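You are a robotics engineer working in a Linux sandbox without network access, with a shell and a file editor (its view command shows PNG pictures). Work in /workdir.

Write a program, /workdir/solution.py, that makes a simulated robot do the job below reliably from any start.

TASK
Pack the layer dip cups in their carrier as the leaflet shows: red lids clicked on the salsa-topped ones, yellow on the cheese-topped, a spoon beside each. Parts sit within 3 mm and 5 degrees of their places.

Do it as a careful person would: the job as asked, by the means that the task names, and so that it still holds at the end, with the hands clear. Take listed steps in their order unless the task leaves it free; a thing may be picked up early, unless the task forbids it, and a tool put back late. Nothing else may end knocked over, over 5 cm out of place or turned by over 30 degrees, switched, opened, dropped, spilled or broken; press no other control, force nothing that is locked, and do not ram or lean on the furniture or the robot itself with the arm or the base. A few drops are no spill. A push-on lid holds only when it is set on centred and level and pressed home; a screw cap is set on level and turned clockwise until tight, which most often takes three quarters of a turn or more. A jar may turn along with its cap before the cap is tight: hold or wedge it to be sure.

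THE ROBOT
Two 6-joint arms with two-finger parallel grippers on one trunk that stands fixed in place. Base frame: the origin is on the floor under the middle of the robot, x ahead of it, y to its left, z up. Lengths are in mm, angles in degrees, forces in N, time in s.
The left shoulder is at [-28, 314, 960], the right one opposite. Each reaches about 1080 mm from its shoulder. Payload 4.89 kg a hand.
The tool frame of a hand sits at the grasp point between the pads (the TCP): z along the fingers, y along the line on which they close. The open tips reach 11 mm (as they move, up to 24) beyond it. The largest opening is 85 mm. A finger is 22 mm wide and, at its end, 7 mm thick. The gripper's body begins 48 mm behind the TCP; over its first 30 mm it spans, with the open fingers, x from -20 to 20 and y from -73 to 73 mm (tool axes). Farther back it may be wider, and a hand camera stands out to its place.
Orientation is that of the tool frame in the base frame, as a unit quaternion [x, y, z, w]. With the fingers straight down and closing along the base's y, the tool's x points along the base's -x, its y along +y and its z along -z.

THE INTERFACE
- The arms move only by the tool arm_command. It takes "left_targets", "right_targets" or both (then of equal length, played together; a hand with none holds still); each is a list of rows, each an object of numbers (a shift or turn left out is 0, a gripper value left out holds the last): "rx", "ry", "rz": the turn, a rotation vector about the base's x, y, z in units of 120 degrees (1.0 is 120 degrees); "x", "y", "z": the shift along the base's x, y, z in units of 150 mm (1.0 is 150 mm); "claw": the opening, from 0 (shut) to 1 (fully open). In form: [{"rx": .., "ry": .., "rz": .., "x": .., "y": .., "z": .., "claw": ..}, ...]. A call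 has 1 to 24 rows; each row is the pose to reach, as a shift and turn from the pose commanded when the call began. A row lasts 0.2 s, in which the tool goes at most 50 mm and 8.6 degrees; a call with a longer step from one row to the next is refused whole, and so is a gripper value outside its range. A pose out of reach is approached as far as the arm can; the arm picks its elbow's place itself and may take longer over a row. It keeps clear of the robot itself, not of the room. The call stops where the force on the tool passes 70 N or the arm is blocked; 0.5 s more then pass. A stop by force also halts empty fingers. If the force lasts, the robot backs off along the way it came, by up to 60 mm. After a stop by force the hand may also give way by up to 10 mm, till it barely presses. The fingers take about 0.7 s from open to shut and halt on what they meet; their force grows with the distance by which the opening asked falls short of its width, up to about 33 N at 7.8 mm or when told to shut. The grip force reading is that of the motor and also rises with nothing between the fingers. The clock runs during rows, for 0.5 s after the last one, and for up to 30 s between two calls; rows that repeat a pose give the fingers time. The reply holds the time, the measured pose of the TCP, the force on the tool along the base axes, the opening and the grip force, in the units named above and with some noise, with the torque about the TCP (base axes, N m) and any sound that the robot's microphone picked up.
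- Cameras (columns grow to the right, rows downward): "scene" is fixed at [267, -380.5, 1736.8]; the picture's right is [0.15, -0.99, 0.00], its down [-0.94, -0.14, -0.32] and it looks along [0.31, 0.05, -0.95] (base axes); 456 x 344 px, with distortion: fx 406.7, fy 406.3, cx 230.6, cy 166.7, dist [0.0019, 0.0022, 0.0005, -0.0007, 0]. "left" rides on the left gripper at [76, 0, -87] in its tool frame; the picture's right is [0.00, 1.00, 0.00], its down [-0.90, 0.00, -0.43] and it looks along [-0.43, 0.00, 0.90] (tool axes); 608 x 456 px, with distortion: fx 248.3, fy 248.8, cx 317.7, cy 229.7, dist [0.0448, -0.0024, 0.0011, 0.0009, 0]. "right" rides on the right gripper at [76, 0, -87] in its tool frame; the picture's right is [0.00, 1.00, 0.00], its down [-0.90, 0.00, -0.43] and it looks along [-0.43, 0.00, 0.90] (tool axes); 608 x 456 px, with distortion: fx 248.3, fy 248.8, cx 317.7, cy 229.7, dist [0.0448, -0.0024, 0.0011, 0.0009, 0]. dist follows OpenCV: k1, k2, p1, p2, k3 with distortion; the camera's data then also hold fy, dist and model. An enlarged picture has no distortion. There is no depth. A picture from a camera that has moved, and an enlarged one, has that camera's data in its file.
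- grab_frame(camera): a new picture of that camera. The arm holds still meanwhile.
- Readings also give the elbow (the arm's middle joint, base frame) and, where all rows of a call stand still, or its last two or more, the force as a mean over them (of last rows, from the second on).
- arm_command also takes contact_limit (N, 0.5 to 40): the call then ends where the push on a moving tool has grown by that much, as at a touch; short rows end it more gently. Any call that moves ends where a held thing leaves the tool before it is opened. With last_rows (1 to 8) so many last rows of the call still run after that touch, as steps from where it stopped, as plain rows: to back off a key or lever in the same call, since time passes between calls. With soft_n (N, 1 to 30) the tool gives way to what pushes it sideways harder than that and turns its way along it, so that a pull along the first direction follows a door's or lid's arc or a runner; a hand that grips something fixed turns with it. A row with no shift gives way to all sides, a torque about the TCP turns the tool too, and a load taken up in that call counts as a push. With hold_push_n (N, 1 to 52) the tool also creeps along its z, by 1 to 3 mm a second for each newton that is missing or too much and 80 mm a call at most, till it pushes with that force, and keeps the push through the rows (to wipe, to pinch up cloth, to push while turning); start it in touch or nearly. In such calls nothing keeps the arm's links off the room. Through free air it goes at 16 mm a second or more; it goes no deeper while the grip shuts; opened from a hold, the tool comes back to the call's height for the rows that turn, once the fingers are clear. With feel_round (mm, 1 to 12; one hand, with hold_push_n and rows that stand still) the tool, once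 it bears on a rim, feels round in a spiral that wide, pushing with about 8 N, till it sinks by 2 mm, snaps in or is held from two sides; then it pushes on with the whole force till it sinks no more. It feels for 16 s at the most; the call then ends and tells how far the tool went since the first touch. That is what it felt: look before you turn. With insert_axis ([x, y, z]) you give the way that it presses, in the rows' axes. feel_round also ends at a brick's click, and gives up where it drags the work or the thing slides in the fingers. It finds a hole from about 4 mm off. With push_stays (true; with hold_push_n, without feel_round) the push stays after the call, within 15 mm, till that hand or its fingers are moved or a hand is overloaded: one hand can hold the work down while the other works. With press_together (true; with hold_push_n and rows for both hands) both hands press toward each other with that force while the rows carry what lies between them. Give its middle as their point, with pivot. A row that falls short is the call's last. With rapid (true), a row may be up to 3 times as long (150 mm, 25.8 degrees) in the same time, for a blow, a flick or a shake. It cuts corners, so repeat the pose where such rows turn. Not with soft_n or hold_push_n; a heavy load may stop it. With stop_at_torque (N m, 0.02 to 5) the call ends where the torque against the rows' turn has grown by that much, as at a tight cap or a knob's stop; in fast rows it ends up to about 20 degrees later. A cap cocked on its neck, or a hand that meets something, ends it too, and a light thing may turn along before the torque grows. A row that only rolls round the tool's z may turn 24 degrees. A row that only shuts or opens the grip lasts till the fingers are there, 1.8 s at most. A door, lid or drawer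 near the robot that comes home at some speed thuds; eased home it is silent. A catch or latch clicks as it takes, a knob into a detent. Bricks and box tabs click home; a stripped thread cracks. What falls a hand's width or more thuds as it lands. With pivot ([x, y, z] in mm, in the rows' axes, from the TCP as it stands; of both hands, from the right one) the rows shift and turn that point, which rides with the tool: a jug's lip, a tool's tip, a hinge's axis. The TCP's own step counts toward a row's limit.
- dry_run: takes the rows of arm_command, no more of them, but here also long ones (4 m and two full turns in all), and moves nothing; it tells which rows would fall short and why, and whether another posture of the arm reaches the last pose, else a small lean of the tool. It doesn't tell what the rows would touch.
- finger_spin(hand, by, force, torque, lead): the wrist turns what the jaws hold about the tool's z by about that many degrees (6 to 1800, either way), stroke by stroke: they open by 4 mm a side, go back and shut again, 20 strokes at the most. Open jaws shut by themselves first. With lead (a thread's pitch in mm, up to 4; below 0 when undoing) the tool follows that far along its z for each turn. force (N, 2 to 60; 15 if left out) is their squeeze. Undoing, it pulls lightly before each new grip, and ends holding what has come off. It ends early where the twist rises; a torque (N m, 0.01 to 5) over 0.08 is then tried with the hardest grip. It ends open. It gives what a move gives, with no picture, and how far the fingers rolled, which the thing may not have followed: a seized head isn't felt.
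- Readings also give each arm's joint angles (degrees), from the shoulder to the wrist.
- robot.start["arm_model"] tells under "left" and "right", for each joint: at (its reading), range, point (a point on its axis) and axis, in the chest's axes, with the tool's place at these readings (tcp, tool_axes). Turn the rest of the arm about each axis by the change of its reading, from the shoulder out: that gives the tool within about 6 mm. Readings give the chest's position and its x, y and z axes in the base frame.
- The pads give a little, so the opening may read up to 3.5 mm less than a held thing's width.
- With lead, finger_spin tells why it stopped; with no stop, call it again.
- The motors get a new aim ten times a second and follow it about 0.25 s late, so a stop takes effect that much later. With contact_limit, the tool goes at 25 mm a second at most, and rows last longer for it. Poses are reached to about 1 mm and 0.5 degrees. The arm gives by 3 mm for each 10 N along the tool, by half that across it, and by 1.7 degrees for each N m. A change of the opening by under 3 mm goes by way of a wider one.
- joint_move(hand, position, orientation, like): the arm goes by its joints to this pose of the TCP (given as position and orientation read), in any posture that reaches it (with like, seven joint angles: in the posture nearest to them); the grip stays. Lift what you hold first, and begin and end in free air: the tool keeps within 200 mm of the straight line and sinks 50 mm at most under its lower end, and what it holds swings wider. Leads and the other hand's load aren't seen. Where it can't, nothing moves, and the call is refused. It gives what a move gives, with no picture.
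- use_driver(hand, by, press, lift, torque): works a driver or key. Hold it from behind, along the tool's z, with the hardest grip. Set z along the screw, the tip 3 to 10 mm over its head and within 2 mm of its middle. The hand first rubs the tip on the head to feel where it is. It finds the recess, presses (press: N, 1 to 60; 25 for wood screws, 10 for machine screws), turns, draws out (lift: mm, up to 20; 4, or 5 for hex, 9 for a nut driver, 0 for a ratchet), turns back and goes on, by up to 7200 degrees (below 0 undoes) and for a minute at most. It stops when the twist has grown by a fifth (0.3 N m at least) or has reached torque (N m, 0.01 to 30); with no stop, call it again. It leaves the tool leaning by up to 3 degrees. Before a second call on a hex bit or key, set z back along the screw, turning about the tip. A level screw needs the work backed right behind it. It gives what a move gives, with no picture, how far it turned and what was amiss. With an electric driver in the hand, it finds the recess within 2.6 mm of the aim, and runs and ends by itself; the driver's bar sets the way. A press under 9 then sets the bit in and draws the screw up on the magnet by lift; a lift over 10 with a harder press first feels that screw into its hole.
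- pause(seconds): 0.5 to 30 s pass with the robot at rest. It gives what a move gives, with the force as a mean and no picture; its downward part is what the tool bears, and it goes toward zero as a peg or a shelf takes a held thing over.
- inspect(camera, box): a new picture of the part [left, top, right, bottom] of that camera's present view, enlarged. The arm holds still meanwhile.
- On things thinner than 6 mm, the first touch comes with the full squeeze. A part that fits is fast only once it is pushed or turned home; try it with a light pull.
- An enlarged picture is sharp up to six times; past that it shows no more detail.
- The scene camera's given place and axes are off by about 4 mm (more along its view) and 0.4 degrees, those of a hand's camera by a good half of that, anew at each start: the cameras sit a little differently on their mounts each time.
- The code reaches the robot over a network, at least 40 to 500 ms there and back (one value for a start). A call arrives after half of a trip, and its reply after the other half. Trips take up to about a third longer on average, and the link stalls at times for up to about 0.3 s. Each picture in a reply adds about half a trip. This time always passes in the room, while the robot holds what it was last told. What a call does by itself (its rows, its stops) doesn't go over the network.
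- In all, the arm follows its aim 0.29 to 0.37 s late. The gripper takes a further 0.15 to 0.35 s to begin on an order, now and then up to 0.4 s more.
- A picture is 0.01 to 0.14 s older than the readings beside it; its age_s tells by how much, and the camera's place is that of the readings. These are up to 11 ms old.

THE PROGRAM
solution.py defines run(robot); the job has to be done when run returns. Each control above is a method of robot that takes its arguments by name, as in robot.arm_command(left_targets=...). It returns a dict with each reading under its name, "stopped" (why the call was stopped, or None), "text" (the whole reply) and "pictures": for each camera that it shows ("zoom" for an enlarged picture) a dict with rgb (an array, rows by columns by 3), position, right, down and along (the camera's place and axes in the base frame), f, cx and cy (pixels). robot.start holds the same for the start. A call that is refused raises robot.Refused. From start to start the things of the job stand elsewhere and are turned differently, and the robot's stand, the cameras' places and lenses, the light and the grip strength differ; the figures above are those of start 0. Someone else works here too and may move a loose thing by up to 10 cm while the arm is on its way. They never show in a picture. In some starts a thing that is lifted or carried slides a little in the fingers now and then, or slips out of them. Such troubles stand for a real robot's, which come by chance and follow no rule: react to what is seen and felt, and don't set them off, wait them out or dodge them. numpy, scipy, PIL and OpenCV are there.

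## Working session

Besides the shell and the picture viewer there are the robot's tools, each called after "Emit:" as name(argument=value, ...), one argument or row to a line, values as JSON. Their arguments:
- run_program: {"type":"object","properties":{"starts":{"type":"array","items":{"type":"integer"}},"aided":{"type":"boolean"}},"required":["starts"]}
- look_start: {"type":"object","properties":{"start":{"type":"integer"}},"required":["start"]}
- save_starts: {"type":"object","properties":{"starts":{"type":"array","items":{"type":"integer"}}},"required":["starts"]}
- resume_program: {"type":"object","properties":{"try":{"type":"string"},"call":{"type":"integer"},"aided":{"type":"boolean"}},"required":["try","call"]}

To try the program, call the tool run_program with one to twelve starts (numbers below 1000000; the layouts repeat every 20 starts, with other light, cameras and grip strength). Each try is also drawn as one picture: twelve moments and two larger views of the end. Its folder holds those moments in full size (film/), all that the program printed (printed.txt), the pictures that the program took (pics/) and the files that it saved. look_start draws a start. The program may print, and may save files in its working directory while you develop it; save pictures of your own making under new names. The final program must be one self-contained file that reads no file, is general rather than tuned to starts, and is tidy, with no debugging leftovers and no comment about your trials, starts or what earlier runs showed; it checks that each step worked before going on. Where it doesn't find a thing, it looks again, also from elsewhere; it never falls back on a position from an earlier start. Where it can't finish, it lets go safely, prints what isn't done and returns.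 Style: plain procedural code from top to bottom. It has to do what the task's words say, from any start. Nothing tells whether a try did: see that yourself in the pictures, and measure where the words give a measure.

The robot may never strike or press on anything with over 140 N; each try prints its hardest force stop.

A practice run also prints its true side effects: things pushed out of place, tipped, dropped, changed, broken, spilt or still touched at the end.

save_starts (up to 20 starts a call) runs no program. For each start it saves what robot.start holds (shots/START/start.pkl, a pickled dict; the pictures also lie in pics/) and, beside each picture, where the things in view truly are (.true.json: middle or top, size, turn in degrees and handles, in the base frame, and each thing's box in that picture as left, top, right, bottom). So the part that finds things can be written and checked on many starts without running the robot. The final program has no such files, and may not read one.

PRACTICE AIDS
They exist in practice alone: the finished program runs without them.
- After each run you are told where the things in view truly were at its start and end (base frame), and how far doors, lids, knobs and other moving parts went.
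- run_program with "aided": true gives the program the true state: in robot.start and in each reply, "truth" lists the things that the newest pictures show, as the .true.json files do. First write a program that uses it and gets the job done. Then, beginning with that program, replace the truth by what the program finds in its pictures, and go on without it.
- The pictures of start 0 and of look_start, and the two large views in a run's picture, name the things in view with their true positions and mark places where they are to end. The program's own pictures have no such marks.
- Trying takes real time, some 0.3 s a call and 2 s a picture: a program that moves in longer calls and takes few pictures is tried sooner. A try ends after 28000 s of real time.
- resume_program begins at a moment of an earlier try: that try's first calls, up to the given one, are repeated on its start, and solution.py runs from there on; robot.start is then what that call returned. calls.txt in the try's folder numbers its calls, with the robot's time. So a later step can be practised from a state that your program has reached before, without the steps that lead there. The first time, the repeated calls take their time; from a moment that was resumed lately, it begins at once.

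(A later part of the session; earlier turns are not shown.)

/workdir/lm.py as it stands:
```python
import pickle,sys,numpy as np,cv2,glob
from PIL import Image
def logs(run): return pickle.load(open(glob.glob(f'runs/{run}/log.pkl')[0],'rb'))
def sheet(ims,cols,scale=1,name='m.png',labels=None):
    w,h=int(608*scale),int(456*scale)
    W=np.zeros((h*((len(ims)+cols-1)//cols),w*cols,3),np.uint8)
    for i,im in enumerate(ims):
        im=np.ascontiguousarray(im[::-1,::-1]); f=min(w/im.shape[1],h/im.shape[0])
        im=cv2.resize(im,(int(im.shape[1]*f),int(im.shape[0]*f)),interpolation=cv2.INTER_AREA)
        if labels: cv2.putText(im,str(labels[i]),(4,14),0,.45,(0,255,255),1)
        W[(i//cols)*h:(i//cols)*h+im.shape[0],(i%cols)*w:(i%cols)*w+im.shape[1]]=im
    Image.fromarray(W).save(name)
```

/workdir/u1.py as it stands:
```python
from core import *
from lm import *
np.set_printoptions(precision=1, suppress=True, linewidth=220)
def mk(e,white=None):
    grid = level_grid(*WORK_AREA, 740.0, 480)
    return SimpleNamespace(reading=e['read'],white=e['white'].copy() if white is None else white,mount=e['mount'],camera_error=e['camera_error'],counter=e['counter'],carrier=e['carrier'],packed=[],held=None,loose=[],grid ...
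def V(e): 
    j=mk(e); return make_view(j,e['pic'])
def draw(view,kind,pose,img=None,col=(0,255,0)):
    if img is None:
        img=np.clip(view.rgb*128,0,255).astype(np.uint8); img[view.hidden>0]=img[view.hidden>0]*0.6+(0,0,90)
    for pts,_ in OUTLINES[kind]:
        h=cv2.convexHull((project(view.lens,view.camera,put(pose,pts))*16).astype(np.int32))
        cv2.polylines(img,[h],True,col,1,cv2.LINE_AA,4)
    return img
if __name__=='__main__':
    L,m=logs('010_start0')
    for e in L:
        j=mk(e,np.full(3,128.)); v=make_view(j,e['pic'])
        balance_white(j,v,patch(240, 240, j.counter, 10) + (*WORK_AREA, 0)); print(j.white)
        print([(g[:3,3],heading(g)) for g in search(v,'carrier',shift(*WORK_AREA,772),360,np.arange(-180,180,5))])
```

Emit:
run_program(
  starts=[20,21,22,23,24,25,26,27,28,29,30,31],
  aided=true,
)

```text
start 20: the program ran to its end; ended at 694 s after 414 calls; force stops 0; side effects: none; picture: runs/014_start20/film.png
truly, at the start (base frame, mm): cup carrier middle [685.0, -335.0, 756.0], turned -90.0 degrees; hot dip cup middle [754.0, -132.0, 774.0], turned -108.0 degrees; tasting spoon middle [487.0, -273.0, 793.0], turned -58.0 degrees; hot dip cup middle [485.0, -163.0, 774.0], turned -76.0 degrees; tasting spoon middle [507.0, -305.0, 793.0], turned -58.0 degrees; mild dip cup middle [665.0, -164.0, 774.0], turned 21.0 degrees; tasting spoon middle [527.0, -338.0, 793.0], turned -58.0 degrees; mild dip cup middle [574.0, -142.0, 774.0], turned 40.0 degrees; tasting spoon middle [547.0, -370.0, 793.0], turned -58.0 degrees; red cup lid middle [657.0, -536.0, 747.0], turned -175.0 degrees; red cup lid middle [541.0, -474.0, 747.0], turned -57.0 degrees; yellow cup lid middle [514.0, -575.0, 747.0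], turned 103.0 degrees; yellow cup lid middle [760.0, -586.0, 747.0], turned -114.0 degrees; auger middle [665.0, -55.0, 839.0], turned -90.0 degrees; auger bearing middle [580.0, -40.0, 757.0], turned -90.0 degrees; heat knob middle [505.0, -20.0, 749.0], turned -90.0 degrees
truly, at the end (base frame, mm): cup carrier middle [686.0, -335.0, 756.0], turned -90.0 degrees; hot dip cup middle [646.0, -295.0, 778.0], turned -123.0 degrees; tasting spoon middle [724.0, -240.0, 793.0], turned -90.0 degrees; hot dip cup middle [724.0, -295.0, 778.0], turned -75.0 degrees; tasting spoon middle [647.0, -240.0, 793.0], turned -90.0 degrees; mild dip cup middle [725.0, -376.0, 778.0], turned 36.0 degrees; tasting spoon middle [724.0, -433.0, 793.0], turned -90.0 degrees; mild dip cup middle [647.0, -376.0, 778.0], turned 55.0 degrees; tasting spoon middle [647.0, -433.0, 793.0], turned -90.0 degrees; red cup lid middle [646.0, -295.0, 811.0], turned -174.0 degrees; red cup lid middle [724.0, -295.0, 811.0], turned -42.0 degrees; yellow cup lid middle [725.0, -376.0, 811.0], turned 88.0 degrees; yellow cup lid middle [647.0, -376.0, 811.0], turned -159.0 degrees; small fountain tier middle [501.0, 305.0, 755.0], turned -90.0 degrees; medium fountain tier middle [570.0, 417.0, 756.0], turned -90.0 degrees; auger middle [665.0, -55.0, 839.0], turned -90.0 degrees
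CHECK ok worst 2.2 tilt 3 []

start 21: the program ran to its end; ended at 849 s after 522 calls; force stops 0; side effects: none; picture: runs/014_start21/film.png
truly, at the start (base frame, mm): cup carrier middle [755.0, -301.0, 756.0], turned -90.0 degrees; hot dip cup middle [805.0, -99.0, 774.0], turned -99.0 degrees; tasting spoon middle [543.0, -201.0, 793.0], turned -87.0 degrees; hot dip cup middle [486.0, -19.0, 774.0], turned 4.0 degrees; tasting spoon middle [545.0, -239.0, 793.0], turned -87.0 degrees; mild dip cup middle [717.0, -130.0, 774.0], turned -20.0 degrees; tasting spoon middle [548.0, -277.0, 793.0], turned -87.0 degrees; mild dip cup middle [554.0, -93.0, 774.0], turned 5.0 degrees; tasting spoon middle [550.0, -315.0, 793.0], turned -87.0 degrees; red cup lid middle [634.0, -556.0, 747.0], turned 86.0 degrees; red cup lid middle [684.0, -475.0, 747.0], turned -104.0 degrees; yellow cup lid middle [571.0, -404.0, 747.0], turned -8.0 degrees; yellow cup lid middle [854.0, -546.0, 747.0], turned 123.0 degrees; auger middle [715.0, -5.0, 839.0], turned -90.0 degrees; heat knob middle [555.0, 30.0, 749.0], turned -90.0 degrees; auger bearing middle [630.0, 10.0, 757.0], turned -90.0 degrees
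truly, at the end (base frame, mm): cup carrier middle [755.0, -301.0, 756.0], turned -89.0 degrees; hot dip cup middle [716.0, -262.0, 778.0], turned -114.0 degrees; tasting spoon middle [794.0, -205.0, 793.0], turned -89.0 degrees; hot dip cup middle [795.0, -261.0, 778.0], turned -25.0 degrees; tasting spoon middle [716.0, -205.0, 793.0], turned -89.0 degrees; mild dip cup middle [722.0, -159.0, 777.0], turned -5.0 degrees; tasting spoon middle [795.0, -398.0, 793.0], turned -89.0 degrees; mild dip cup middle [795.0, -341.0, 778.0], turned -56.0 degrees; tasting spoon middle [718.0, -399.0, 793.0], turned -89.0 degrees; red cup lid middle [716.0, -262.0, 811.0], turned 40.0 degrees; red cup lid middle [795.0, -261.0, 811.0], turned -48.0 degrees; yellow cup lid middle [795.0, -341.0, 811.0], turned -82.0 degrees; yellow cup lid middle [854.0, -546.0, 747.0], turned 123.0 degrees; small fountain tier middle [551.0, 355.0, 755.0], turned -90.0 degrees; thumb nut middle [565.0, 160.0, 751.0], turned -90.0 degrees; spoon rest middle [546.0, -255.0, 752.0], turned -87.0 degrees
Not done: a cheese cup is not in its place, as it could not be picked up.
Not done: a yellow lid has no cup to go on.
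CHECK BAD worst 78.3 tilt 3 [('mild dip cup', [722.0, -159.0, 777.0], 46), ('mild dip cup', 40.0, -39.0), ('yellow cup lid', 40.0, -39.0)]

start 22: the program ran to its end; ended at 631 s after 477 calls; force stops 0; side effects: none; picture: runs/014_start22/film.png
truly, at the start (base frame, mm): cup carrier middle [766.0, -367.0, 756.0], turned -88.0 degrees; hot dip cup middle [806.0, -131.0, 774.0], turned -110.0 degrees; tasting spoon middle [610.0, -244.0, 793.0], turned -94.0 degrees; hot dip cup middle [524.0, -172.0, 774.0], turned 24.0 degrees; tasting spoon middle [607.0, -281.0, 793.0], turned -94.0 degrees; mild dip cup middle [713.0, -168.0, 774.0], turned 6.0 degrees; tasting spoon middle [604.0, -319.0, 793.0], turned -94.0 degrees; mild dip cup middle [613.0, -149.0, 774.0], turned -101.0 degrees; tasting spoon middle [601.0, -357.0, 793.0], turned -94.0 degrees; red cup lid middle [718.0, -559.0, 747.0], turned 36.0 degrees; red cup lid middle [546.0, -435.0, 747.0], turned 133.0 degrees; yellow cup lid middle [592.0, -544.0, 747.0], turned -178.0 degrees; yellow cup lid middle [853.0, -573.0, 747.0], turned -135.0 degrees; heat knob middle [555.0, -20.0, 749.0], turned -90.0 degrees; thumb nut middle [565.0, 48.0, 751.0], turned -90.0 degrees; auger bearing middle [630.0, -40.0, 757.0], turned -90.0 degrees
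truly, at the end (base frame, mm): cup carrier middle [766.0, -366.0, 756.0], turned -88.0 degrees; hot dip cup middle [727.0, -327.0, 778.0], turned -168.0 degrees; tasting spoon middle [803.0, -269.0, 793.0], turned -88.0 degrees; hot dip cup middle [805.0, -324.0, 778.0], turned 25.0 degrees; tasting spoon middle [724.0, -271.0, 793.0], turned -88.0 degrees; mild dip cup middle [808.0, -405.0, 778.0], turned 23.0 degrees; tasting spoon middle [809.0, -463.0, 793.0], turned -88.0 degrees; mild dip cup middle [729.0, -407.0, 778.0], turned -86.0 degrees; tasting spoon middle [731.0, -466.0, 793.0], turned -88.0 degrees; red cup lid middle [805.0, -324.0, 811.0], turned -7.0 degrees; red cup lid middle [727.0, -327.0, 811.0], turned 150.0 degrees; yellow cup lid middle [808.0, -405.0, 811.0], turned -176.0 degrees; yellow cup lid middle [729.0, -407.0, 811.0], turned -178.0 degrees; small fountain tier middle [551.0, 305.0, 755.0], turned -90.0 degrees; medium fountain tier middle [620.0, 417.0, 756.0], turned -90.0 degrees; auger middle [715.0, -55.0, 839.0], turned -90.0 degrees
CHECK ok worst 1.9 tilt 3 []

start 23: the program ran to its end; ended at 867 s after 533 calls; force stops 0; side effects: none; picture: runs/014_start23/film.png
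truly, at the start (base frame, mm): cup carrier middle [683.0, -254.0, 756.0], turned -99.0 degrees; hot dip cup middle [791.0, -50.0, 774.0], turned -92.0 degrees; tasting spoon middle [522.0, -185.0, 793.0], turned -120.0 degrees; hot dip cup middle [479.0, -44.0, 774.0], turned -39.0 degrees; tasting spoon middle [503.0, -219.0, 793.0], turned -120.0 degrees; mild dip cup middle [700.0, -35.0, 774.0], turned 35.0 degrees; tasting spoon middle [484.0, -252.0, 793.0], turned -120.0 degrees; mild dip cup middle [568.0, -13.0, 774.0], turned 94.0 degrees; tasting spoon middle [466.0, -285.0, 793.0], turned -120.0 degrees; red cup lid middle [660.0, -507.0, 747.0], turned -140.0 degrees; red cup lid middle [569.0, -439.0, 747.0], turned 82.0 degrees; yellow cup lid middle [467.0, -492.0, 747.0], turned 62.0 degrees; yellow cup lid middle [760.0, -454.0, 747.0], turned 84.0 degrees; auger middle [665.0, 45.0, 839.0], turned -90.0 degrees; auger bearing middle [580.0, 60.0, 757.0], turned -90.0 degrees; heat knob middle [505.0, 80.0, 749.0], turned -90.0 degrees
truly, at the end (base frame, mm): cup carrier middle [684.0, -254.0, 756.0], turned -99.0 degrees; hot dip cup middle [652.0, -207.0, 778.0], turned -131.0 degrees; tasting spoon middle [738.0, -165.0, 793.0], turned -99.0 degrees; hot dip cup middle [729.0, -219.0, 778.0], turned -29.0 degrees; tasting spoon middle [660.0, -153.0, 793.0], turned -99.0 degrees; mild dip cup middle [717.0, -299.0, 778.0], turned -94.0 degrees; tasting spoon middle [708.0, -354.0, 793.0], turned -99.0 degrees; mild dip cup middle [639.0, -286.0, 778.0], turned 71.0 degrees; tasting spoon middle [630.0, -342.0, 793.0], turned -99.0 degrees; red cup lid middle [652.0, -207.0, 811.0], turned 165.0 degrees; red cup lid middle [729.0, -219.0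, 811.0], turned 54.0 degrees; yellow cup lid middle [717.0, -299.0, 811.0], turned 99.0 degrees; yellow cup lid middle [735.0, -418.0, 747.0], turned -107.0 degrees; small fountain tier middle [501.0, 405.0, 755.0], turned -90.0 degrees; thumb nut middle [515.0, 210.0, 751.0], turned -90.0 degrees; thumb nut middle [515.0, 148.0, 751.0], turned -90.0 degrees
Not done: a yellow lid is not in its place, as it could not be picked up.
CHECK BAD worst 78.6 tilt 3 [('yellow cup lid', [735.0, -418.0, 747.0], 180), ('yellow cup lid', 40.0, -39.0)]

start 24: the program ran to its end; ended at 672 s after 426 calls; force stops 0; side effects: none; picture: runs/014_start24/film.png
truly, at the start (base frame, mm): cup carrier middle [645.0, -288.0, 756.0], turned -100.0 degrees; hot dip cup middle [711.0, -103.0, 774.0], turned -78.0 degrees; tasting spoon middle [417.0, -201.0, 793.0], turned -87.0 degrees; hot dip cup middle [436.0, -127.0, 774.0], turned -73.0 degrees; tasting spoon middle [419.0, -239.0, 793.0], turned -87.0 degrees; mild dip cup middle [635.0, -86.0, 774.0], turned 0.0 degrees; tasting spoon middle [421.0, -277.0, 793.0], turned -87.0 degrees; mild dip cup middle [519.0, -96.0, 774.0], turned 75.0 degrees; tasting spoon middle [424.0, -315.0, 793.0], turned -87.0 degrees; red cup lid middle [633.0, -466.0, 747.0], turned -87.0 degrees; red cup lid middle [527.0, -535.0, 747.0], turned 22.0 degrees; yellow cup lid middle [475.0, -439.0, 747.0], turned 120.0 degrees; yellow cup lid middle [658.0, -560.0, 747.0], turned -63.0 degrees; auger middle [615.0, -5.0, 839.0], turned -90.0 degrees; auger bearing middle [530.0, 10.0, 757.0], turned -90.0 degrees; heat knob middle [455.0, 30.0, 749.0], turned -90.0 degrees
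truly, at the end (base frame, mm): cup carrier middle [646.0, -290.0, 756.0], turned -100.0 degrees; hot dip cup middle [614.0, -243.0, 778.0], turned -88.0 degrees; tasting spoon middle [702.0, -203.0, 793.0], turned -100.0 degrees; hot dip cup middle [692.0, -258.0, 778.0], turned -69.0 degrees; tasting spoon middle [624.0, -189.0, 793.0], turned -100.0 degrees; mild dip cup middle [678.0, -337.0, 778.0], turned -40.0 degrees; tasting spoon middle [667.0, -393.0, 793.0], turned -100.0 degrees; mild dip cup middle [601.0, -322.0, 778.0], turned 81.0 degrees; tasting spoon middle [591.0, -380.0, 793.0], turned -100.0 degrees; red cup lid middle [692.0, -258.0, 811.0], turned -98.0 degrees; red cup lid middle [614.0, -243.0, 811.0], turned -3.0 degrees; yellow cup lid middle [678.0, -337.0, 811.0], turned 125.0 degrees; yellow cup lid middle [601.0, -322.0, 811.0], turned -87.0 degrees; small fountain tier middle [451.0, 355.0, 755.0], turned -90.0 degrees; medium fountain tier middle [520.0, 467.0, 756.0], turned -90.0 degrees; fountain base middle [602.0, 245.0, 789.0], turned -90.0 degrees
CHECK ok worst 1.9 tilt 3 []

start 25: the program ran to its end; ended at 601 s after 427 calls; force stops 0; side effects: none; picture: runs/014_start25/film.png
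truly, at the start (base frame, mm): cup carrier middle [585.0, -235.0, 756.0], turned -90.0 degrees; hot dip cup middle [655.0, -33.0, 774.0], turned -78.0 degrees; tasting spoon middle [406.0, -163.0, 793.0], turned -97.0 degrees; hot dip cup middle [388.0, -6.0, 774.0], turned 37.0 degrees; tasting spoon middle [402.0, -201.0, 793.0], turned -97.0 degrees; mild dip cup middle [573.0, -52.0, 774.0], turned -18.0 degrees; tasting spoon middle [397.0, -238.0, 793.0], turned -97.0 degrees; mild dip cup middle [480.0, -61.0, 774.0], turned 60.0 degrees; tasting spoon middle [393.0, -276.0, 793.0], turned -97.0 degrees; red cup lid middle [564.0, -455.0, 747.0], turned -97.0 degrees; red cup lid middle [471.0, -489.0, 747.0], turned -6.0 degrees; yellow cup lid middle [382.0, -449.0, 747.0], turned -109.0 degrees; yellow cup lid middle [660.0, -428.0, 747.0], turned -102.0 degrees; auger middle [565.0, 45.0, 839.0], turned -90.0 degrees; fountain tower middle [660.0, 90.0, 824.0], turned -90.0 degrees; auger rest middle [565.0, 45.0, 754.0], turned -90.0 degrees
truly, at the end (base frame, mm): cup carrier middle [585.0, -235.0, 756.0], turned -90.0 degrees; hot dip cup middle [545.0, -194.0, 778.0], turned -92.0 degrees; tasting spoon middle [623.0, -138.0, 793.0], turned -90.0 degrees; hot dip cup middle [624.0, -196.0, 778.0], turned 37.0 degrees; tasting spoon middle [546.0, -139.0, 793.0], turned -90.0 degrees; mild dip cup middle [623.0, -275.0, 778.0], turned -18.0 degrees; tasting spoon middle [623.0, -333.0, 793.0], turned -90.0 degrees; mild dip cup middle [545.0, -275.0, 778.0], turned 74.0 degrees; tasting spoon middle [546.0, -333.0, 793.0], turned -90.0 degrees; red cup lid middle [624.0, -196.0, 811.0], turned -82.0 degrees; red cup lid middle [545.0, -194.0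, 811.0], turned -35.0 degrees; yellow cup lid middle [545.0, -275.0, 811.0], turned -142.0 degrees; yellow cup lid middle [623.0, -275.0, 811.0], turned -102.0 degrees; small fountain tier middle [401.0, 405.0, 755.0], turned -90.0 degrees; fountain base middle [552.0, 295.0, 789.0], turned -90.0 degrees; thumb nut middle [415.0, 210.0, 751.0], turned -90.0 degrees
CHECK ok worst 1.4 tilt 2 []

start 26: the program ran to its end; ended at 608 s after 409 calls; force stops 0; side effects: none; picture: runs/014_start26/film.png
truly, at the start (base frame, mm): cup carrier middle [608.0, -296.0, 756.0], turned -89.0 degrees; hot dip cup middle [658.0, -113.0, 774.0], turned -105.0 degrees; tasting spoon middle [450.0, -201.0, 793.0], turned -83.0 degrees; hot dip cup middle [365.0, -49.0, 774.0], turned -144.0 degrees; tasting spoon middle [455.0, -239.0, 793.0], turned -83.0 degrees; mild dip cup middle [578.0, -122.0, 774.0], turned 16.0 degrees; tasting spoon middle [459.0, -277.0, 793.0], turned -83.0 degrees; mild dip cup middle [456.0, -84.0, 774.0], turned 54.0 degrees; tasting spoon middle [464.0, -315.0, 793.0], turned -83.0 degrees; red cup lid middle [550.0, -549.0, 747.0], turned 112.0 degrees; red cup lid middle [421.0, -399.0, 747.0], turned 80.0 degrees; yellow cup lid middle [392.0, -557.0, 747.0], turned -131.0 degrees; yellow cup lid middle [654.0, -484.0, 747.0], turned -89.0 degrees; spoon rest middle [457.0, -256.0, 752.0], turned -83.0 degrees; auger middle [565.0, -5.0, 839.0], turned -90.0 degrees; heat knob middle [405.0, 30.0, 749.0], turned -90.0 degrees
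truly, at the end (base frame, mm): cup carrier middle [608.0, -296.0, 756.0], turned -89.0 degrees; hot dip cup middle [568.0, -257.0, 778.0], turned -105.0 degrees; tasting spoon middle [646.0, -199.0, 793.0], turned -89.0 degrees; hot dip cup middle [647.0, -255.0, 778.0], turned -143.0 degrees; tasting spoon middle [568.0, -200.0, 793.0], turned -90.0 degrees; mild dip cup middle [648.0, -335.0, 778.0], turned 31.0 degrees; tasting spoon middle [648.0, -393.0, 793.0], turned -89.0 degrees; mild dip cup middle [569.0, -336.0, 778.0], turned 70.0 degrees; tasting spoon middle [570.0, -395.0, 793.0], turned -89.0 degrees; red cup lid middle [568.0, -257.0, 811.0], turned 68.0 degrees; red cup lid middle [647.0, -255.0, 811.0], turned 95.0 degrees; yellow cup lid middle [569.0, -336.0, 811.0], turned -55.0 degrees; yellow cup lid middle [648.0, -335.0, 811.0], turned -88.0 degrees; small fountain tier middle [401.0, 355.0, 755.0], turned -90.0 degrees; fountain base middle [552.0, 245.0, 789.0], turned -90.0 degrees; medium fountain tier middle [470.0, 467.0, 756.0], turned -90.0 degrees
CHECK ok worst 1.5 tilt 3 []

start 27: the program ran to its end; ended at 829 s after 524 calls; force stops 0; side effects: none; picture: runs/014_start27/film.png
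truly, at the start (base frame, mm): cup carrier middle [568.0, -343.0, 756.0], turned -90.0 degrees; hot dip cup middle [643.0, -124.0, 774.0], turned -86.0 degrees; tasting spoon middle [429.0, -280.0, 793.0], turned -81.0 degrees; hot dip cup middle [388.0, -166.0, 774.0], turned -23.0 degrees; tasting spoon middle [434.0, -317.0, 793.0], turned -81.0 degrees; mild dip cup middle [564.0, -170.0, 774.0], turned -9.0 degrees; tasting spoon middle [440.0, -355.0, 793.0], turned -81.0 degrees; mild dip cup middle [474.0, -144.0, 774.0], turned 82.0 degrees; tasting spoon middle [446.0, -392.0, 793.0], turned -81.0 degrees; red cup lid middle [553.0, -602.0, 747.0], turned 126.0 degrees; red cup lid middle [422.0, -498.0, 747.0], turned -3.0 degrees; yellow cup lid middle [391.0, -611.0, 747.0], turned -28.0 degrees; yellow cup lid middle [776.0, -500.0, 747.0], turned -15.0 degrees; auger middle [565.0, -55.0, 839.0], turned -90.0 degrees; fountain tower middle [660.0, -10.0, 824.0], turned -90.0 degrees; fountain crown middle [535.0, 30.0, 753.0], turned -90.0 degrees
truly, at the end (base frame, mm): cup carrier middle [569.0, -343.0, 756.0], turned -90.0 degrees; hot dip cup middle [529.0, -303.0, 778.0], turned -128.0 degrees; tasting spoon middle [609.0, -248.0, 793.0], turned -90.0 degrees; hot dip cup middle [609.0, -304.0, 778.0], turned -22.0 degrees; tasting spoon middle [530.0, -247.0, 793.0], turned -90.0 degrees; mild dip cup middle [608.0, -383.0, 778.0], turned 6.0 degrees; tasting spoon middle [609.0, -441.0, 793.0], turned -90.0 degrees; mild dip cup middle [530.0, -383.0, 778.0], turned 99.0 degrees; tasting spoon middle [531.0, -442.0, 793.0], turned -90.0 degrees; red cup lid middle [529.0, -303.0, 811.0], turned 96.0 degrees; red cup lid middle [609.0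, -304.0, 811.0], turned 12.0 degrees; yellow cup lid middle [530.0, -383.0, 811.0], turned 48.0 degrees; yellow cup lid middle [608.0, -383.0, 811.0], turned -45.0 degrees; small fountain tier middle [401.0, 305.0, 755.0], turned -90.0 degrees; medium fountain tier middle [470.0, 417.0, 756.0], turned -90.0 degrees; fountain base middle [553.0, 195.0, 789.0], turned -90.0 degrees
CHECK ok worst 2.2 tilt 3 []

start 28: the program ran to its end; ended at 626 s after 411 calls; force stops 0; side effects: none; picture: runs/014_start28/film.png
truly, at the start (base frame, mm): cup carrier middle [615.0, -305.0, 756.0], turned 2.0 degrees; hot dip cup middle [705.0, -134.0, 774.0], turned -108.0 degrees; tasting spoon middle [423.0, -283.0, 793.0], turned -73.0 degrees; hot dip cup middle [450.0, -150.0, 774.0], turned 83.0 degrees; tasting spoon middle [434.0, -320.0, 793.0], turned -73.0 degrees; mild dip cup middle [627.0, -150.0, 774.0], turned 11.0 degrees; tasting spoon middle [446.0, -356.0, 793.0], turned -73.0 degrees; mild dip cup middle [537.0, -167.0, 774.0], turned 73.0 degrees; tasting spoon middle [457.0, -392.0, 793.0], turned -73.0 degrees; red cup lid middle [533.0, -549.0, 747.0], turned -84.0 degrees; red cup lid middle [649.0, -461.0, 747.0], turned 117.0 degrees; yellow cup lid middle [522.0, -466.0, 747.0], turned -180.0 degrees; yellow cup lid middle [646.0, -577.0, 747.0], turned 109.0 degrees; auger middle [615.0, -55.0, 839.0], turned -90.0 degrees; fountain tower middle [710.0, -10.0, 824.0], turned -90.0 degrees; auger bearing middle [530.0, -40.0, 757.0], turned -90.0 degrees
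truly, at the end (base frame, mm): cup carrier middle [615.0, -305.0, 756.0], turned 2.0 degrees; hot dip cup middle [578.0, -345.0, 778.0], turned -106.0 degrees; tasting spoon middle [518.0, -268.0, 793.0], turned 3.0 degrees; hot dip cup middle [575.0, -267.0, 778.0], turned 85.0 degrees; tasting spoon middle [520.0, -347.0, 793.0], turned 2.0 degrees; mild dip cup middle [656.0, -343.0, 778.0], turned 27.0 degrees; tasting spoon middle [712.0, -262.0, 793.0], turned 2.0 degrees; mild dip cup middle [655.0, -265.0, 778.0], turned 76.0 degrees; tasting spoon middle [714.0, -340.0, 793.0], turned 2.0 degrees; red cup lid middle [578.0, -345.0, 811.0], turned -82.0 degrees; red cup lid middle [575.0, -267.0, 811.0], turned 134.0 degrees; yellow cup lid middle [655.0, -265.0, 811.0], turned -164.0 degrees; yellow cup lid middle [656.0, -343.0, 811.0], turned 111.0 degrees; small fountain tier middle [451.0, 305.0, 755.0], turned -90.0 degrees; medium fountain tier middle [520.0, 417.0, 756.0], turned -90.0 degrees; auger middle [615.0, -55.0, 839.0], turned -90.0 degrees
CHECK ok worst 1.9 tilt 1 []

start 29: the program ran to its end; ended at 703 s after 433 calls; force stops 0; side effects: none; picture: runs/014_start29/film.png
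truly, at the start (base frame, mm): cup carrier middle [635.0, -335.0, 756.0], turned -90.0 degrees; hot dip cup middle [694.0, -135.0, 774.0], turned -88.0 degrees; tasting spoon middle [486.0, -299.0, 793.0], turned -94.0 degrees; hot dip cup middle [455.0, -83.0, 774.0], turned -176.0 degrees; tasting spoon middle [483.0, -337.0, 793.0], turned -94.0 degrees; mild dip cup middle [617.0, -137.0, 774.0], turned 22.0 degrees; tasting spoon middle [481.0, -375.0, 793.0], turned -94.0 degrees; mild dip cup middle [453.0, -186.0, 774.0], turned 62.0 degrees; tasting spoon middle [478.0, -413.0, 793.0], turned -94.0 degrees; red cup lid middle [734.0, -614.0, 747.0], turned 47.0 degrees; red cup lid middle [520.0, -602.0, 747.0], turned -89.0 degrees; yellow cup lid middle [509.0, -508.0, 747.0], turned -150.0 degrees; yellow cup lid middle [620.0, -546.0, 747.0], turned 38.0 degrees; auger middle [615.0, -55.0, 839.0], turned -90.0 degrees; fountain tower middle [710.0, -10.0, 824.0], turned -90.0 degrees; auger bearing middle [530.0, -40.0, 757.0], turned -90.0 degrees
truly, at the end (base frame, mm): cup carrier middle [635.0, -335.0, 756.0], turned -91.0 degrees; hot dip cup middle [596.0, -295.0, 778.0], turned -88.0 degrees; tasting spoon middle [675.0, -240.0, 793.0], turned -91.0 degrees; hot dip cup middle [674.0, -295.0, 778.0], turned 139.0 degrees; tasting spoon middle [597.0, -239.0, 793.0], turned -91.0 degrees; mild dip cup middle [674.0, -376.0, 778.0], turned -9.0 degrees; tasting spoon middle [673.0, -433.0, 793.0], turned -91.0 degrees; mild dip cup middle [595.0, -375.0, 778.0], turned 75.0 degrees; tasting spoon middle [595.0, -433.0, 793.0], turned -90.0 degrees; red cup lid middle [823.0, -651.0, 747.0], turned 47.0 degrees; red cup lid middle [674.0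, -295.0, 811.0], turned -105.0 degrees; yellow cup lid middle [674.0, -376.0, 811.0], turned -135.0 degrees; yellow cup lid middle [595.0, -375.0, 811.0], turned 36.0 degrees; small fountain tier middle [451.0, 305.0, 755.0], turned -90.0 degrees; medium fountain tier middle [520.0, 417.0, 756.0], turned -90.0 degrees; auger middle [615.0, -55.0, 839.0], turned -90.0 degrees
Not done: a red lid is not in its place, as it is out of reach.
CHECK BAD worst 77.3 tilt 3 [('red cup lid', -40.0, -39.0)]

start 30: the program ran to its end; ended at 758 s after 451 calls; force stops 0; side effects: none; picture: runs/014_start30/film.png
truly, at the start (base frame, mm): cup carrier middle [593.0, -234.0, 756.0], turned -81.0 degrees; hot dip cup middle [660.0, -65.0, 774.0], turned -91.0 degrees; tasting spoon middle [375.0, -167.0, 793.0], turned -82.0 degrees; hot dip cup middle [398.0, -68.0, 774.0], turned -158.0 degrees; tasting spoon middle [380.0, -205.0, 793.0], turned -82.0 degrees; mild dip cup middle [576.0, -65.0, 774.0], turned 3.0 degrees; tasting spoon middle [385.0, -242.0, 793.0], turned -82.0 degrees; mild dip cup middle [496.0, -52.0, 774.0], turned 137.0 degrees; tasting spoon middle [391.0, -280.0, 793.0], turned -82.0 degrees; red cup lid middle [688.0, -413.0, 747.0], turned 82.0 degrees; red cup lid middle [470.0, -481.0, 747.0], turned 103.0 degrees; yellow cup lid middle [397.0, -373.0, 747.0], turned 95.0 degrees; yellow cup lid middle [635.0, -511.0, 747.0], turned 27.0 degrees; auger middle [565.0, 45.0, 839.0], turned -90.0 degrees; fountain tower middle [660.0, 90.0, 824.0], turned -90.0 degrees; auger rest middle [565.0, 45.0, 754.0], turned -90.0 degrees
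truly, at the end (base frame, mm): cup carrier middle [592.0, -234.0, 756.0], turned -81.0 degrees; hot dip cup middle [547.0, -201.0, 778.0], turned -96.0 degrees; tasting spoon middle [616.0, -134.0, 793.0], turned -81.0 degrees; hot dip cup middle [624.0, -189.0, 778.0], turned -156.0 degrees; tasting spoon middle [540.0, -145.0, 793.0], turned -81.0 degrees; mild dip cup middle [637.0, -268.0, 778.0], turned 27.0 degrees; tasting spoon middle [646.0, -326.0, 793.0], turned -81.0 degrees; mild dip cup middle [560.0, -280.0, 778.0], turned 161.0 degrees; tasting spoon middle [569.0, -337.0, 793.0], turned -81.0 degrees; red cup lid middle [624.0, -189.0, 811.0], turned 76.0 degrees; red cup lid middle [547.0, -201.0, 811.0], turned 81.0 degrees; yellow cup lid middle [637.0, -268.0, 811.0], turned 118.0 degrees; yellow cup lid middle [560.0, -280.0, 811.0], turned 20.0 degrees; small fountain tier middle [401.0, 405.0, 755.0], turned -90.0 degrees; fountain base middle [553.0, 295.0, 789.0], turned -90.0 degrees; thumb nut middle [415.0, 210.0, 751.0], turned -90.0 degrees
CHECK ok worst 2.3 tilt 3 []

start 31: the program ran to its end; ended at 610 s after 430 calls; force stops 0; side effects: none; picture: runs/014_start31/film.png
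truly, at the start (base frame, mm): cup carrier middle [685.0, -256.0, 756.0], turned -90.0 degrees; hot dip cup middle [757.0, -74.0, 774.0], turned -90.0 degrees; tasting spoon middle [492.0, -197.0, 793.0], turned -91.0 degrees; hot dip cup middle [489.0, -102.0, 774.0], turned -87.0 degrees; tasting spoon middle [491.0, -235.0, 793.0], turned -91.0 degrees; mild dip cup middle [662.0, -89.0, 774.0], turned -17.0 degrees; tasting spoon middle [491.0, -273.0, 793.0], turned -91.0 degrees; mild dip cup middle [571.0, -68.0, 774.0], turned 46.0 degrees; tasting spoon middle [490.0, -311.0, 793.0], turned -91.0 degrees; red cup lid middle [624.0, -435.0, 747.0], turned 81.0 degrees; red cup lid middle [502.0, -397.0, 747.0], turned -86.0 degrees; yellow cup lid middle [612.0, -528.0, 747.0], turned 122.0 degrees; yellow cup lid middle [737.0, -470.0, 747.0], turned -113.0 degrees; auger middle [665.0, 45.0, 839.0], turned -90.0 degrees; auger bearing middle [580.0, 60.0, 757.0], turned -90.0 degrees; heat knob middle [505.0, 80.0, 749.0], turned -90.0 degrees
truly, at the end (base frame, mm): cup carrier middle [686.0, -256.0, 756.0], turned -90.0 degrees; hot dip cup middle [647.0, -216.0, 778.0], turned -89.0 degrees; tasting spoon middle [725.0, -160.0, 793.0], turned -90.0 degrees; hot dip cup middle [725.0, -217.0, 778.0], turned -88.0 degrees; tasting spoon middle [647.0, -160.0, 793.0], turned -94.0 degrees; mild dip cup middle [725.0, -296.0, 778.0], turned 0.0 degrees; tasting spoon middle [725.0, -352.0, 793.0], turned -89.0 degrees; mild dip cup middle [648.0, -296.0, 778.0], turned 59.0 degrees; tasting spoon middle [647.0, -354.0, 793.0], turned -90.0 degrees; red cup lid middle [725.0, -217.0, 811.0], turned 51.0 degrees; red cup lid middle [647.0, -216.0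, 811.0], turned -81.0 degrees; yellow cup lid middle [648.0, -296.0, 811.0], turned 92.0 degrees; yellow cup lid middle [725.0, -296.0, 811.0], turned -143.0 degrees; small fountain tier middle [501.0, 405.0, 755.0], turned -90.0 degrees; thumb nut middle [515.0, 210.0, 751.0], turned -90.0 degrees; thumb nut middle [515.0, 148.0, 751.0], turned -90.0 degrees
CHECK ok worst 1.0 tilt 2 []
```

```bash
cd /workdir && python ev.py 014 | cut -c1-900; grep -h -E "left the tool|not holding" runs/01[1-4]_*/out.txt | grep -v STUCK | cut -c1-150
```

```text
014_start20 #8@412 F2 | #8@412 F1 | #10@576 ERR carrier <[ [-2.6, -1.0, 0.7] pic90 | #12@694 CHECK ok worst 2.2 tilt 3 []
014_start21 #3@169  row 5 : the held thing left the tool; the  | #3@174 F2 gap 70.2 | #3@174 F1 | #3@179 tilt42 | #3@179 F2 | #3@179 F1 | #3@195 F2 | #3@195 F1 | #3@233 tilt4 | #3@233 HELD tilt4 [-0.7, -0.6, -0.1] pic46 | #4@250 survey | #4@257 tilt42 | #4@257 survey | #4@268 tilt42 | ... | #11@847 CHECK BAD worst 78.3 tilt 3 
014_start22 #8@337 survey | #9@453 rim | #12@631 CHECK ok worst 1.9 tilt 3 []
014_start23 #1@81 tilt4 | #1@81 HELD tilt4 [-0.4, -0.9, 0.7] pic26 | #7@393 heard: thud [0.2, -0.5, 0.3] | #7@393  row 8 : the held thing left the tool; the  | #7@395 STUCK stopped in row 8 (right hand): the held thing left the | #7@395 not holding, gap 0.0 at [719.8, -308.6, 951.1] | #7@398 tilt180 | #7@406 F2 | #7@406 F1 | #8@461 survey | #8@468 tilt180 | #8@483 F2 | #8@483 F1 | #8@483 survey | ... | #12@866 CHECK BAD worst 78.6 tilt 3 
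014_start24 #10@507 rim | #10@530 feel | #10@530 the right tool went since the first touch: [-0.2, -0.1, -0.1] [1. | #12@671 CHECK ok worst 1.9 tilt 3 []
014_start25 #8@347 F2 | #8@347 F1 | #12@579 rim | #12@601 CHECK ok worst 1.4 tilt 2 []
014_start26 #12@607 CHECK ok worst 1.5 tilt 3 []
014_start27 #4@206 F2 | #4@206 F1 | #7@401 rim | #7@401 feel | #7@401 the right tool went since the first touch: [-0.9, -2.4, -7.4] [-0 | #7@401  row 2 : it sank and bears again, or is hel | #9@521 rim | #9@545 feel | #9@545 the right tool went since the first touch: [-0.1, 0.1, -27.0] [0. | #9@545  row 2 : it sank and bears again, or is hel | #10@605 rim | #10@628 feel | #10@628 the right tool went since the first touch: [-0.1, -0.1, -0.1] [1. | #11@702 rim | ... | #12@828 CHECK ok worst 2.2 tilt 3 []
014_start28 #9@446 rim | #12@626 CHECK ok worst 1.9 tilt 1 []
014_start29 #6@308 F2 | #6@308 F1 | #6@308 survey | #6@314 STUCK it is out of reach | #11@589 rim | #11@612 feel | #11@612 the right tool went since the first touch: [-0.2, -0.9, -0.5] [0. | #12@702 CHECK BAD worst 77.3 tilt 3 
014_start30 #1@61 F2 | #1@61 F1 | #10@583 rim | #12@695 not holding, gap 0.1 at [391.0, -276.4, 877.2] | #12@697 F2 gap 22.1 | #12@697 F1 | #12@736 HELD tilt5 [4.7, 1.0, -0.2] pic112 | #12@741 HELD tilt6 [4.7, 0.7, 0.2] pic113 | #12@748 rim | #12@757 CHECK ok worst 2.3 tilt 3 []
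014_start31 #3@153 rim | #3@153 F1 | #9@449 rim | #12@609 CHECK ok worst 1.0 tilt 2 []
  45.5     NOTE stopped in row 6 (right hand): the held thing left the tool; the commanded pose is now the measured one [0.4, -0.1, 0.6]
 192.5     NOTE stopped in row 6 (right hand): the held thing left the tool; the commanded pose is now the measured one [-0.6, -0.9, -0.2]
 195.6   NOTE not holding, gap 0.1 at [771.0, -79.3, 951.1]
 421.9       NOTE stopped in row 5 (right hand): the held thing left the tool; the commanded pose is now the measured one [-0.2, -0.1, 0.0]
 456.8       NOTE not holding, gap 46.9 at [772.5, -431.1, 810.8]
 581.3       NOTE not holding, gap 0.0 at [444.3, -389.2, 876.6]
 169.6       NOTE stopped in row 5 (right hand): the held thing left the tool; the commanded pose is now the measured one [-0.4, -0.5, 0.4]
 393.4     NOTE stopped in row 8 (right hand): the held thing left the tool; the commanded pose is now the measured one [0.2, -0.5, 0.3]
 395.9   NOTE not holding, gap 0.0 at [719.8, -308.6, 951.1]
 695.6       NOTE not holding, gap 0.1 at [391.0, -276.4, 877.2]
```

```bash
cd /workdir && awk '$1>=140 && $1<=300' runs/014_start21/out.txt | cut -c1-190 | grep -v "fit rack\|lid" | head -60; echo; awk '$1>=375 && $1<=410' runs/014_start23/out.txt | cut -c1-190; echo; awk '$1>=295 && $1<=320' runs/014_start29/out.txt | cut -c1-190 | head -30
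```

```text
 142.2     lower -0.42
 142.2   -> True
 146.2   check_packed salsa cup <[-40. -39. -28.] h0 l0.0>
 146.2     fit salsa cup <[ 715.5 -261.3  744.7] h-90 l0.2> share 0.92 err [-0.4 -0.2  0.7] truetilt 0 pic33
 146.2     fit carrier <[ 754.6 -300.9  772.7] h-90 l0.0> share 0.93 err [-0.4  0.1  0.7] truetilt 0 dyaw 0 pic33
 146.2   -> <[-39.8 -38.8 -28. ] h-0 l0.2>
 146.2 -> <[-39.8 -38.8 -28. ] h-0 l0.2>
 146.2 pack cheese cup <[ 40.  39. -28.] h0 l0.0>
 146.2   fetch_round cheese cup
 146.2     choose <[ 719.4 -131.2  799.7] h30 l0.0>
 146.2     close_in cheese cup <[ 719.4 -131.2  799.7] h30 l0.0> 70
 152.8       fit cheese cup <[ 717.4 -130.4  740.7] h0 l0.0> share 0.86 err [ 0.4 -0.4  0.7] truetilt 0 pic34
 154.7       settle miss [-0.3  0.7  0.2]
 160.3       fit cheese cup <[ 717.1 -130.3  740.7] h0 l0.0> share 0.84 err [ 0.1 -0.3  0.7] truetilt 0 pic35
 162.2       settle miss [-1.1  0.  -0.3]
 165.2       fit cheese cup <[ 716.9 -130.6  740.7] h0 l0.0> share 0.84 err [-0.1 -0.6  0.7] truetilt 0 pic36
 167.1       settle miss [-0.1 -0.3 -0. ]
 167.1     -> True
 167.1     take cheese cup <[ 716.9 -130.6  740.7] h30 l0.0>
 169.6       NOTE stopped in row 5 (right hand): the held thing left the tool; the commanded pose is now the measured one [-0.4, -0.5, 0.4]
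 174.2     -> False gap 70.2
 174.2   -> False
 174.2   fetch_round cheese cup
 174.2     choose <[ 716.9 -130.6  799.7] h30 l0.0>
 174.2     close_in cheese cup <[ 716.9 -130.6  799.7] h30 l0.0> 70
 179.2       fit cheese cup <[ 716.2 -129.9  740.7] h0 l0.0> share 0.03 err [-5.8 32.1 -3.3] truetilt 42 pic37
 179.2       fit cheese cup <[ 722.2 -177.8  740.7] h0 l0.0> share 0.43 err [  0.2 -15.8  -3.3] truetilt 42 pic38
 179.2     -> False
 179.2   -> False
 179.2   fetch_round cheese cup
 179.2     choose <[556.  -93.3 799.7] h30 l0.0>
 179.2     close_in cheese cup <[556.  -93.3 799.7] h30 l0.0> 70
 184.4       fit cheese cup <[554.2 -92.9 740.7] h-0 l0.0> share 0.85 err [0.2 0.1 0.7] truetilt 0 pic39
 186.3       settle miss [ 0.6 -0.8 -0.1]
 192.1       fit cheese cup <[556.  -97.9 740.7] h0 l0.0> share 0.02 err [-56.   40.1   0.7] truetilt 0 pic40
 195.8       fit cheese cup <[ 611.5 -138.6  740.7] h0 l0.0> share 0.94 err [-0.5 -0.6  0.7] truetilt 0 pic41
 195.8     -> False
 195.8   -> False
 195.8   fetch_round cheese cup
 195.8     choose <[ 611.5 -138.6  799.7] h30 l0.0>
 195.8     close_in cheese cup <[ 611.5 -138.6  799.7] h30 l0.0> 70
 201.6       fit cheese cup <[ 611.6 -137.9  740.7] h0 l0.0> share 0.87 err [-0.4  0.1  0.7] truetilt 0 pic42
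 203.4       settle miss [-0.5  0.1  0.1]
 209.0       fit cheese cup <[ 611.3 -137.9  740.7] h-0 l0.0> share 0.82 err [-0.7  0.1  0.7] truetilt 0 pic43
 211.0       settle miss [-0.5 -0.7 -0.3]
 213.8       fit cheese cup <[ 611.  -137.8  740.7] h-0 l0.0> share 0.82 err [-1.   0.2  0.7] truetilt 0 pic44
 217.0       settle miss [ 0.1 -0.1  0.2]
 217.0     -> True
 217.0     take cheese cup <[ 611.  -137.8  740.7] h30 l0.0>
 221.6     -> True gap 50.2
 221.6   -> True
 221.6   seat_cup <[ 40.  39. -28.] h0 l0.0>
 221.6     choose <[ 793.7 -340.6  803.7] h-45 l0.2>
 228.0     fit carrier <[ 754.9 -300.8  772.7] h-90 l0.0> share 1.00 err [-0.1  0.2  0.7] truetilt 0 dyaw 0 pic45
 233.7     fit cheese cup <[ 795.2 -336.6  797.5] h-44 l3.5> share 0.88 err [-0.4 -0.6  0.4] truetilt 4 pic46
 233.7     held [-0.3  2.9 60.7] [-2.7  1.3  0. ] gap 50.2 err [-0.7 -0.6 -0.1] truetilt 4 pic46
 241.9     settle miss [-0.2  0.5 -0.1]
 241.9     NOTE stopped in row 20 (right hand): the force on the tool changed by as much as was asked; the commanded pose now lies on the row's line, as far along as the tool got [0.4, -0.1,
 246.8     lower -0.32
 246.8   -> True

 379.3       fit yellow lid <[ 759.9 -453.   740.7] h0 l0.0> share 1.00 err [-0.1  1.   0.7] truetilt 0 pic59
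 381.2       settle miss [-0.1 -0.2 -0.3]
 384.0       fit yellow lid <[ 760.  -453.1  740.7] h0 l0.0> share 0.92 err [-0.   0.9  0.7] truetilt 0 pic60
 385.9       settle miss [0.5 0.1 0.2]
 385.9     -> True
 385.9     take yellow lid <[ 760.  -453.1  740.7] h90 l0.0>
 390.3     -> True gap 57.5
 390.3   -> True
 390.3   seat_lid <[39.5 39.4 32. ] h0 l0.0>
 390.3     choose <[ 714.5 -294.8  829.4] h111 l24.2>
 393.4     NOTE heard: thud [0.2, -0.5, 0.3]
 393.4     NOTE stopped in row 8 (right hand): the held thing left the tool; the commanded pose is now the measured one [0.2, -0.5, 0.3]
 395.9     STUCK stopped in row 8 (right hand): the held thing left the tool; the commanded pose is now the measured one
 395.9   NOTE not holding, gap 0.0 at [719.8, -308.6, 951.1]
 395.9   put_back
 398.1     fit yellow lid <[ 735.6 -419.7  740.7] h0 l0.0> share 0.58 err [ 0.6 -1.7  0.7] truetilt 180 pic61
 398.1   fetch_round yellow lid
 398.1     choose <[ 736.2 -417.4  764.6] h75 l12.0>
 398.1     close_in yellow lid <[ 736.2 -417.4  764.6] h75 l12.0> 74
 402.9       fit yellow lid <[ 735.5 -416.7  740.7] h0 l0.0> share 0.46 err [0.5 1.3 0.7] truetilt 180 pic62
 406.3       fit yellow lid <[ 736.6 -418.9  740.7] h0 l0.0> share 0.42 err [ 1.6 -0.9  0.7] truetilt 180 pic63
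 406.3     -> False
 406.3   -> False
 406.3   fetch_round yellow lid
 406.3     choose <[ 468.2 -486.8  765.5] h75 l24.0>
 406.3     close_in yellow lid <[ 468.2 -486.8  765.5] h75 l24.0> 74

 296.1       settle miss [ 0.1 -0.1  0.1]
 304.3       fit red lid <[ 733.4 -613.9  740.4] h0 l0.0> share 0.00 err [-89.6  37.1   0.4] truetilt 0 pic53
 308.0       fit red lid <[ 817.7 -655.8  740.4] h0 l0.0> share 0.14 err [-5.3 -4.8  0.4] truetilt 0 pic54
 308.0     -> False
 308.0   -> False
 308.0   fetch_round red lid
 308.0     survey <[ 345. -290. 1290.] h0 l9.0>
 314.1       wall -691.0 front 375.0
 314.1       fit yellow lid <[ 621.1 -546.1  740.4] h0 l0.0> share 0.93 err [ 1.1 -0.1  0.4] truetilt 0 pic59
 314.1       fit yellow lid <[ 510.1 -508.4  740.4] h0 l0.0> share 0.96 err [ 1.1 -0.4  0.4] truetilt 0 pic59
 314.1       fit rack <[ 482.4 -354.   764.4] h-94 l0.0> share 0.92  pic59
 314.1       fit rack <[ 482.4 -353.9  764.4] h-94 l0.0> share 0.94  pic60
 314.1       fit rack <[ 450.8 -492.6  764.4] h-111 l0.0> share 0.20  pic60
 314.1       fit red lid <[ 824.6 -650.6  740.4] h0 l0.0> share 0.88 err [1.6 0.4 0.4] truetilt 0 pic62
 314.1       fit yellow lid <[ 621.4 -546.   740.4] h0 l0.0> share 1.00 err [1.4 0.  0.4] truetilt 0 pic62
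 314.1       fit rack <[ 990.9 -432.3  764.4] h-6 l0.0> share 0.32  pic63
 314.1     STUCK it is out of reach
 314.1     STUCK it is out of reach
 314.1   fetch_round red lid
 314.1     STUCK it is out of reach
 314.1     STUCK it is out of reach
 314.1   fetch_round red lid
 314.1     STUCK it is out of reach
 314.1     STUCK it is out of reach
 314.1   fetch_round red lid
 314.1     STUCK it is out of reach
 314.1     STUCK it is out of reach
 314.1   fetch_round red lid
 314.1     STUCK it is out of reach
 314.1     STUCK it is out of reach
```

```bash
cd /workdir && python - <<'EOF'
from u1 import *
ims=[];lab=[]
for run,ids in (('014_start21',[37,38,45]),('014_start23',[61,62,63]),('014_start29',[53,54,62])):
    L,m=logs(run)
    for i in ids:
        e=L[i]; v=V(e); img=np.clip(v.rgb*128,0,255).astype(np.uint8)
        ims.append(img); lab.append(f'{run[4:]} {i}')
sheet(ims,3,.8,labels=lab)
EOF
```

```text
(no output)
```

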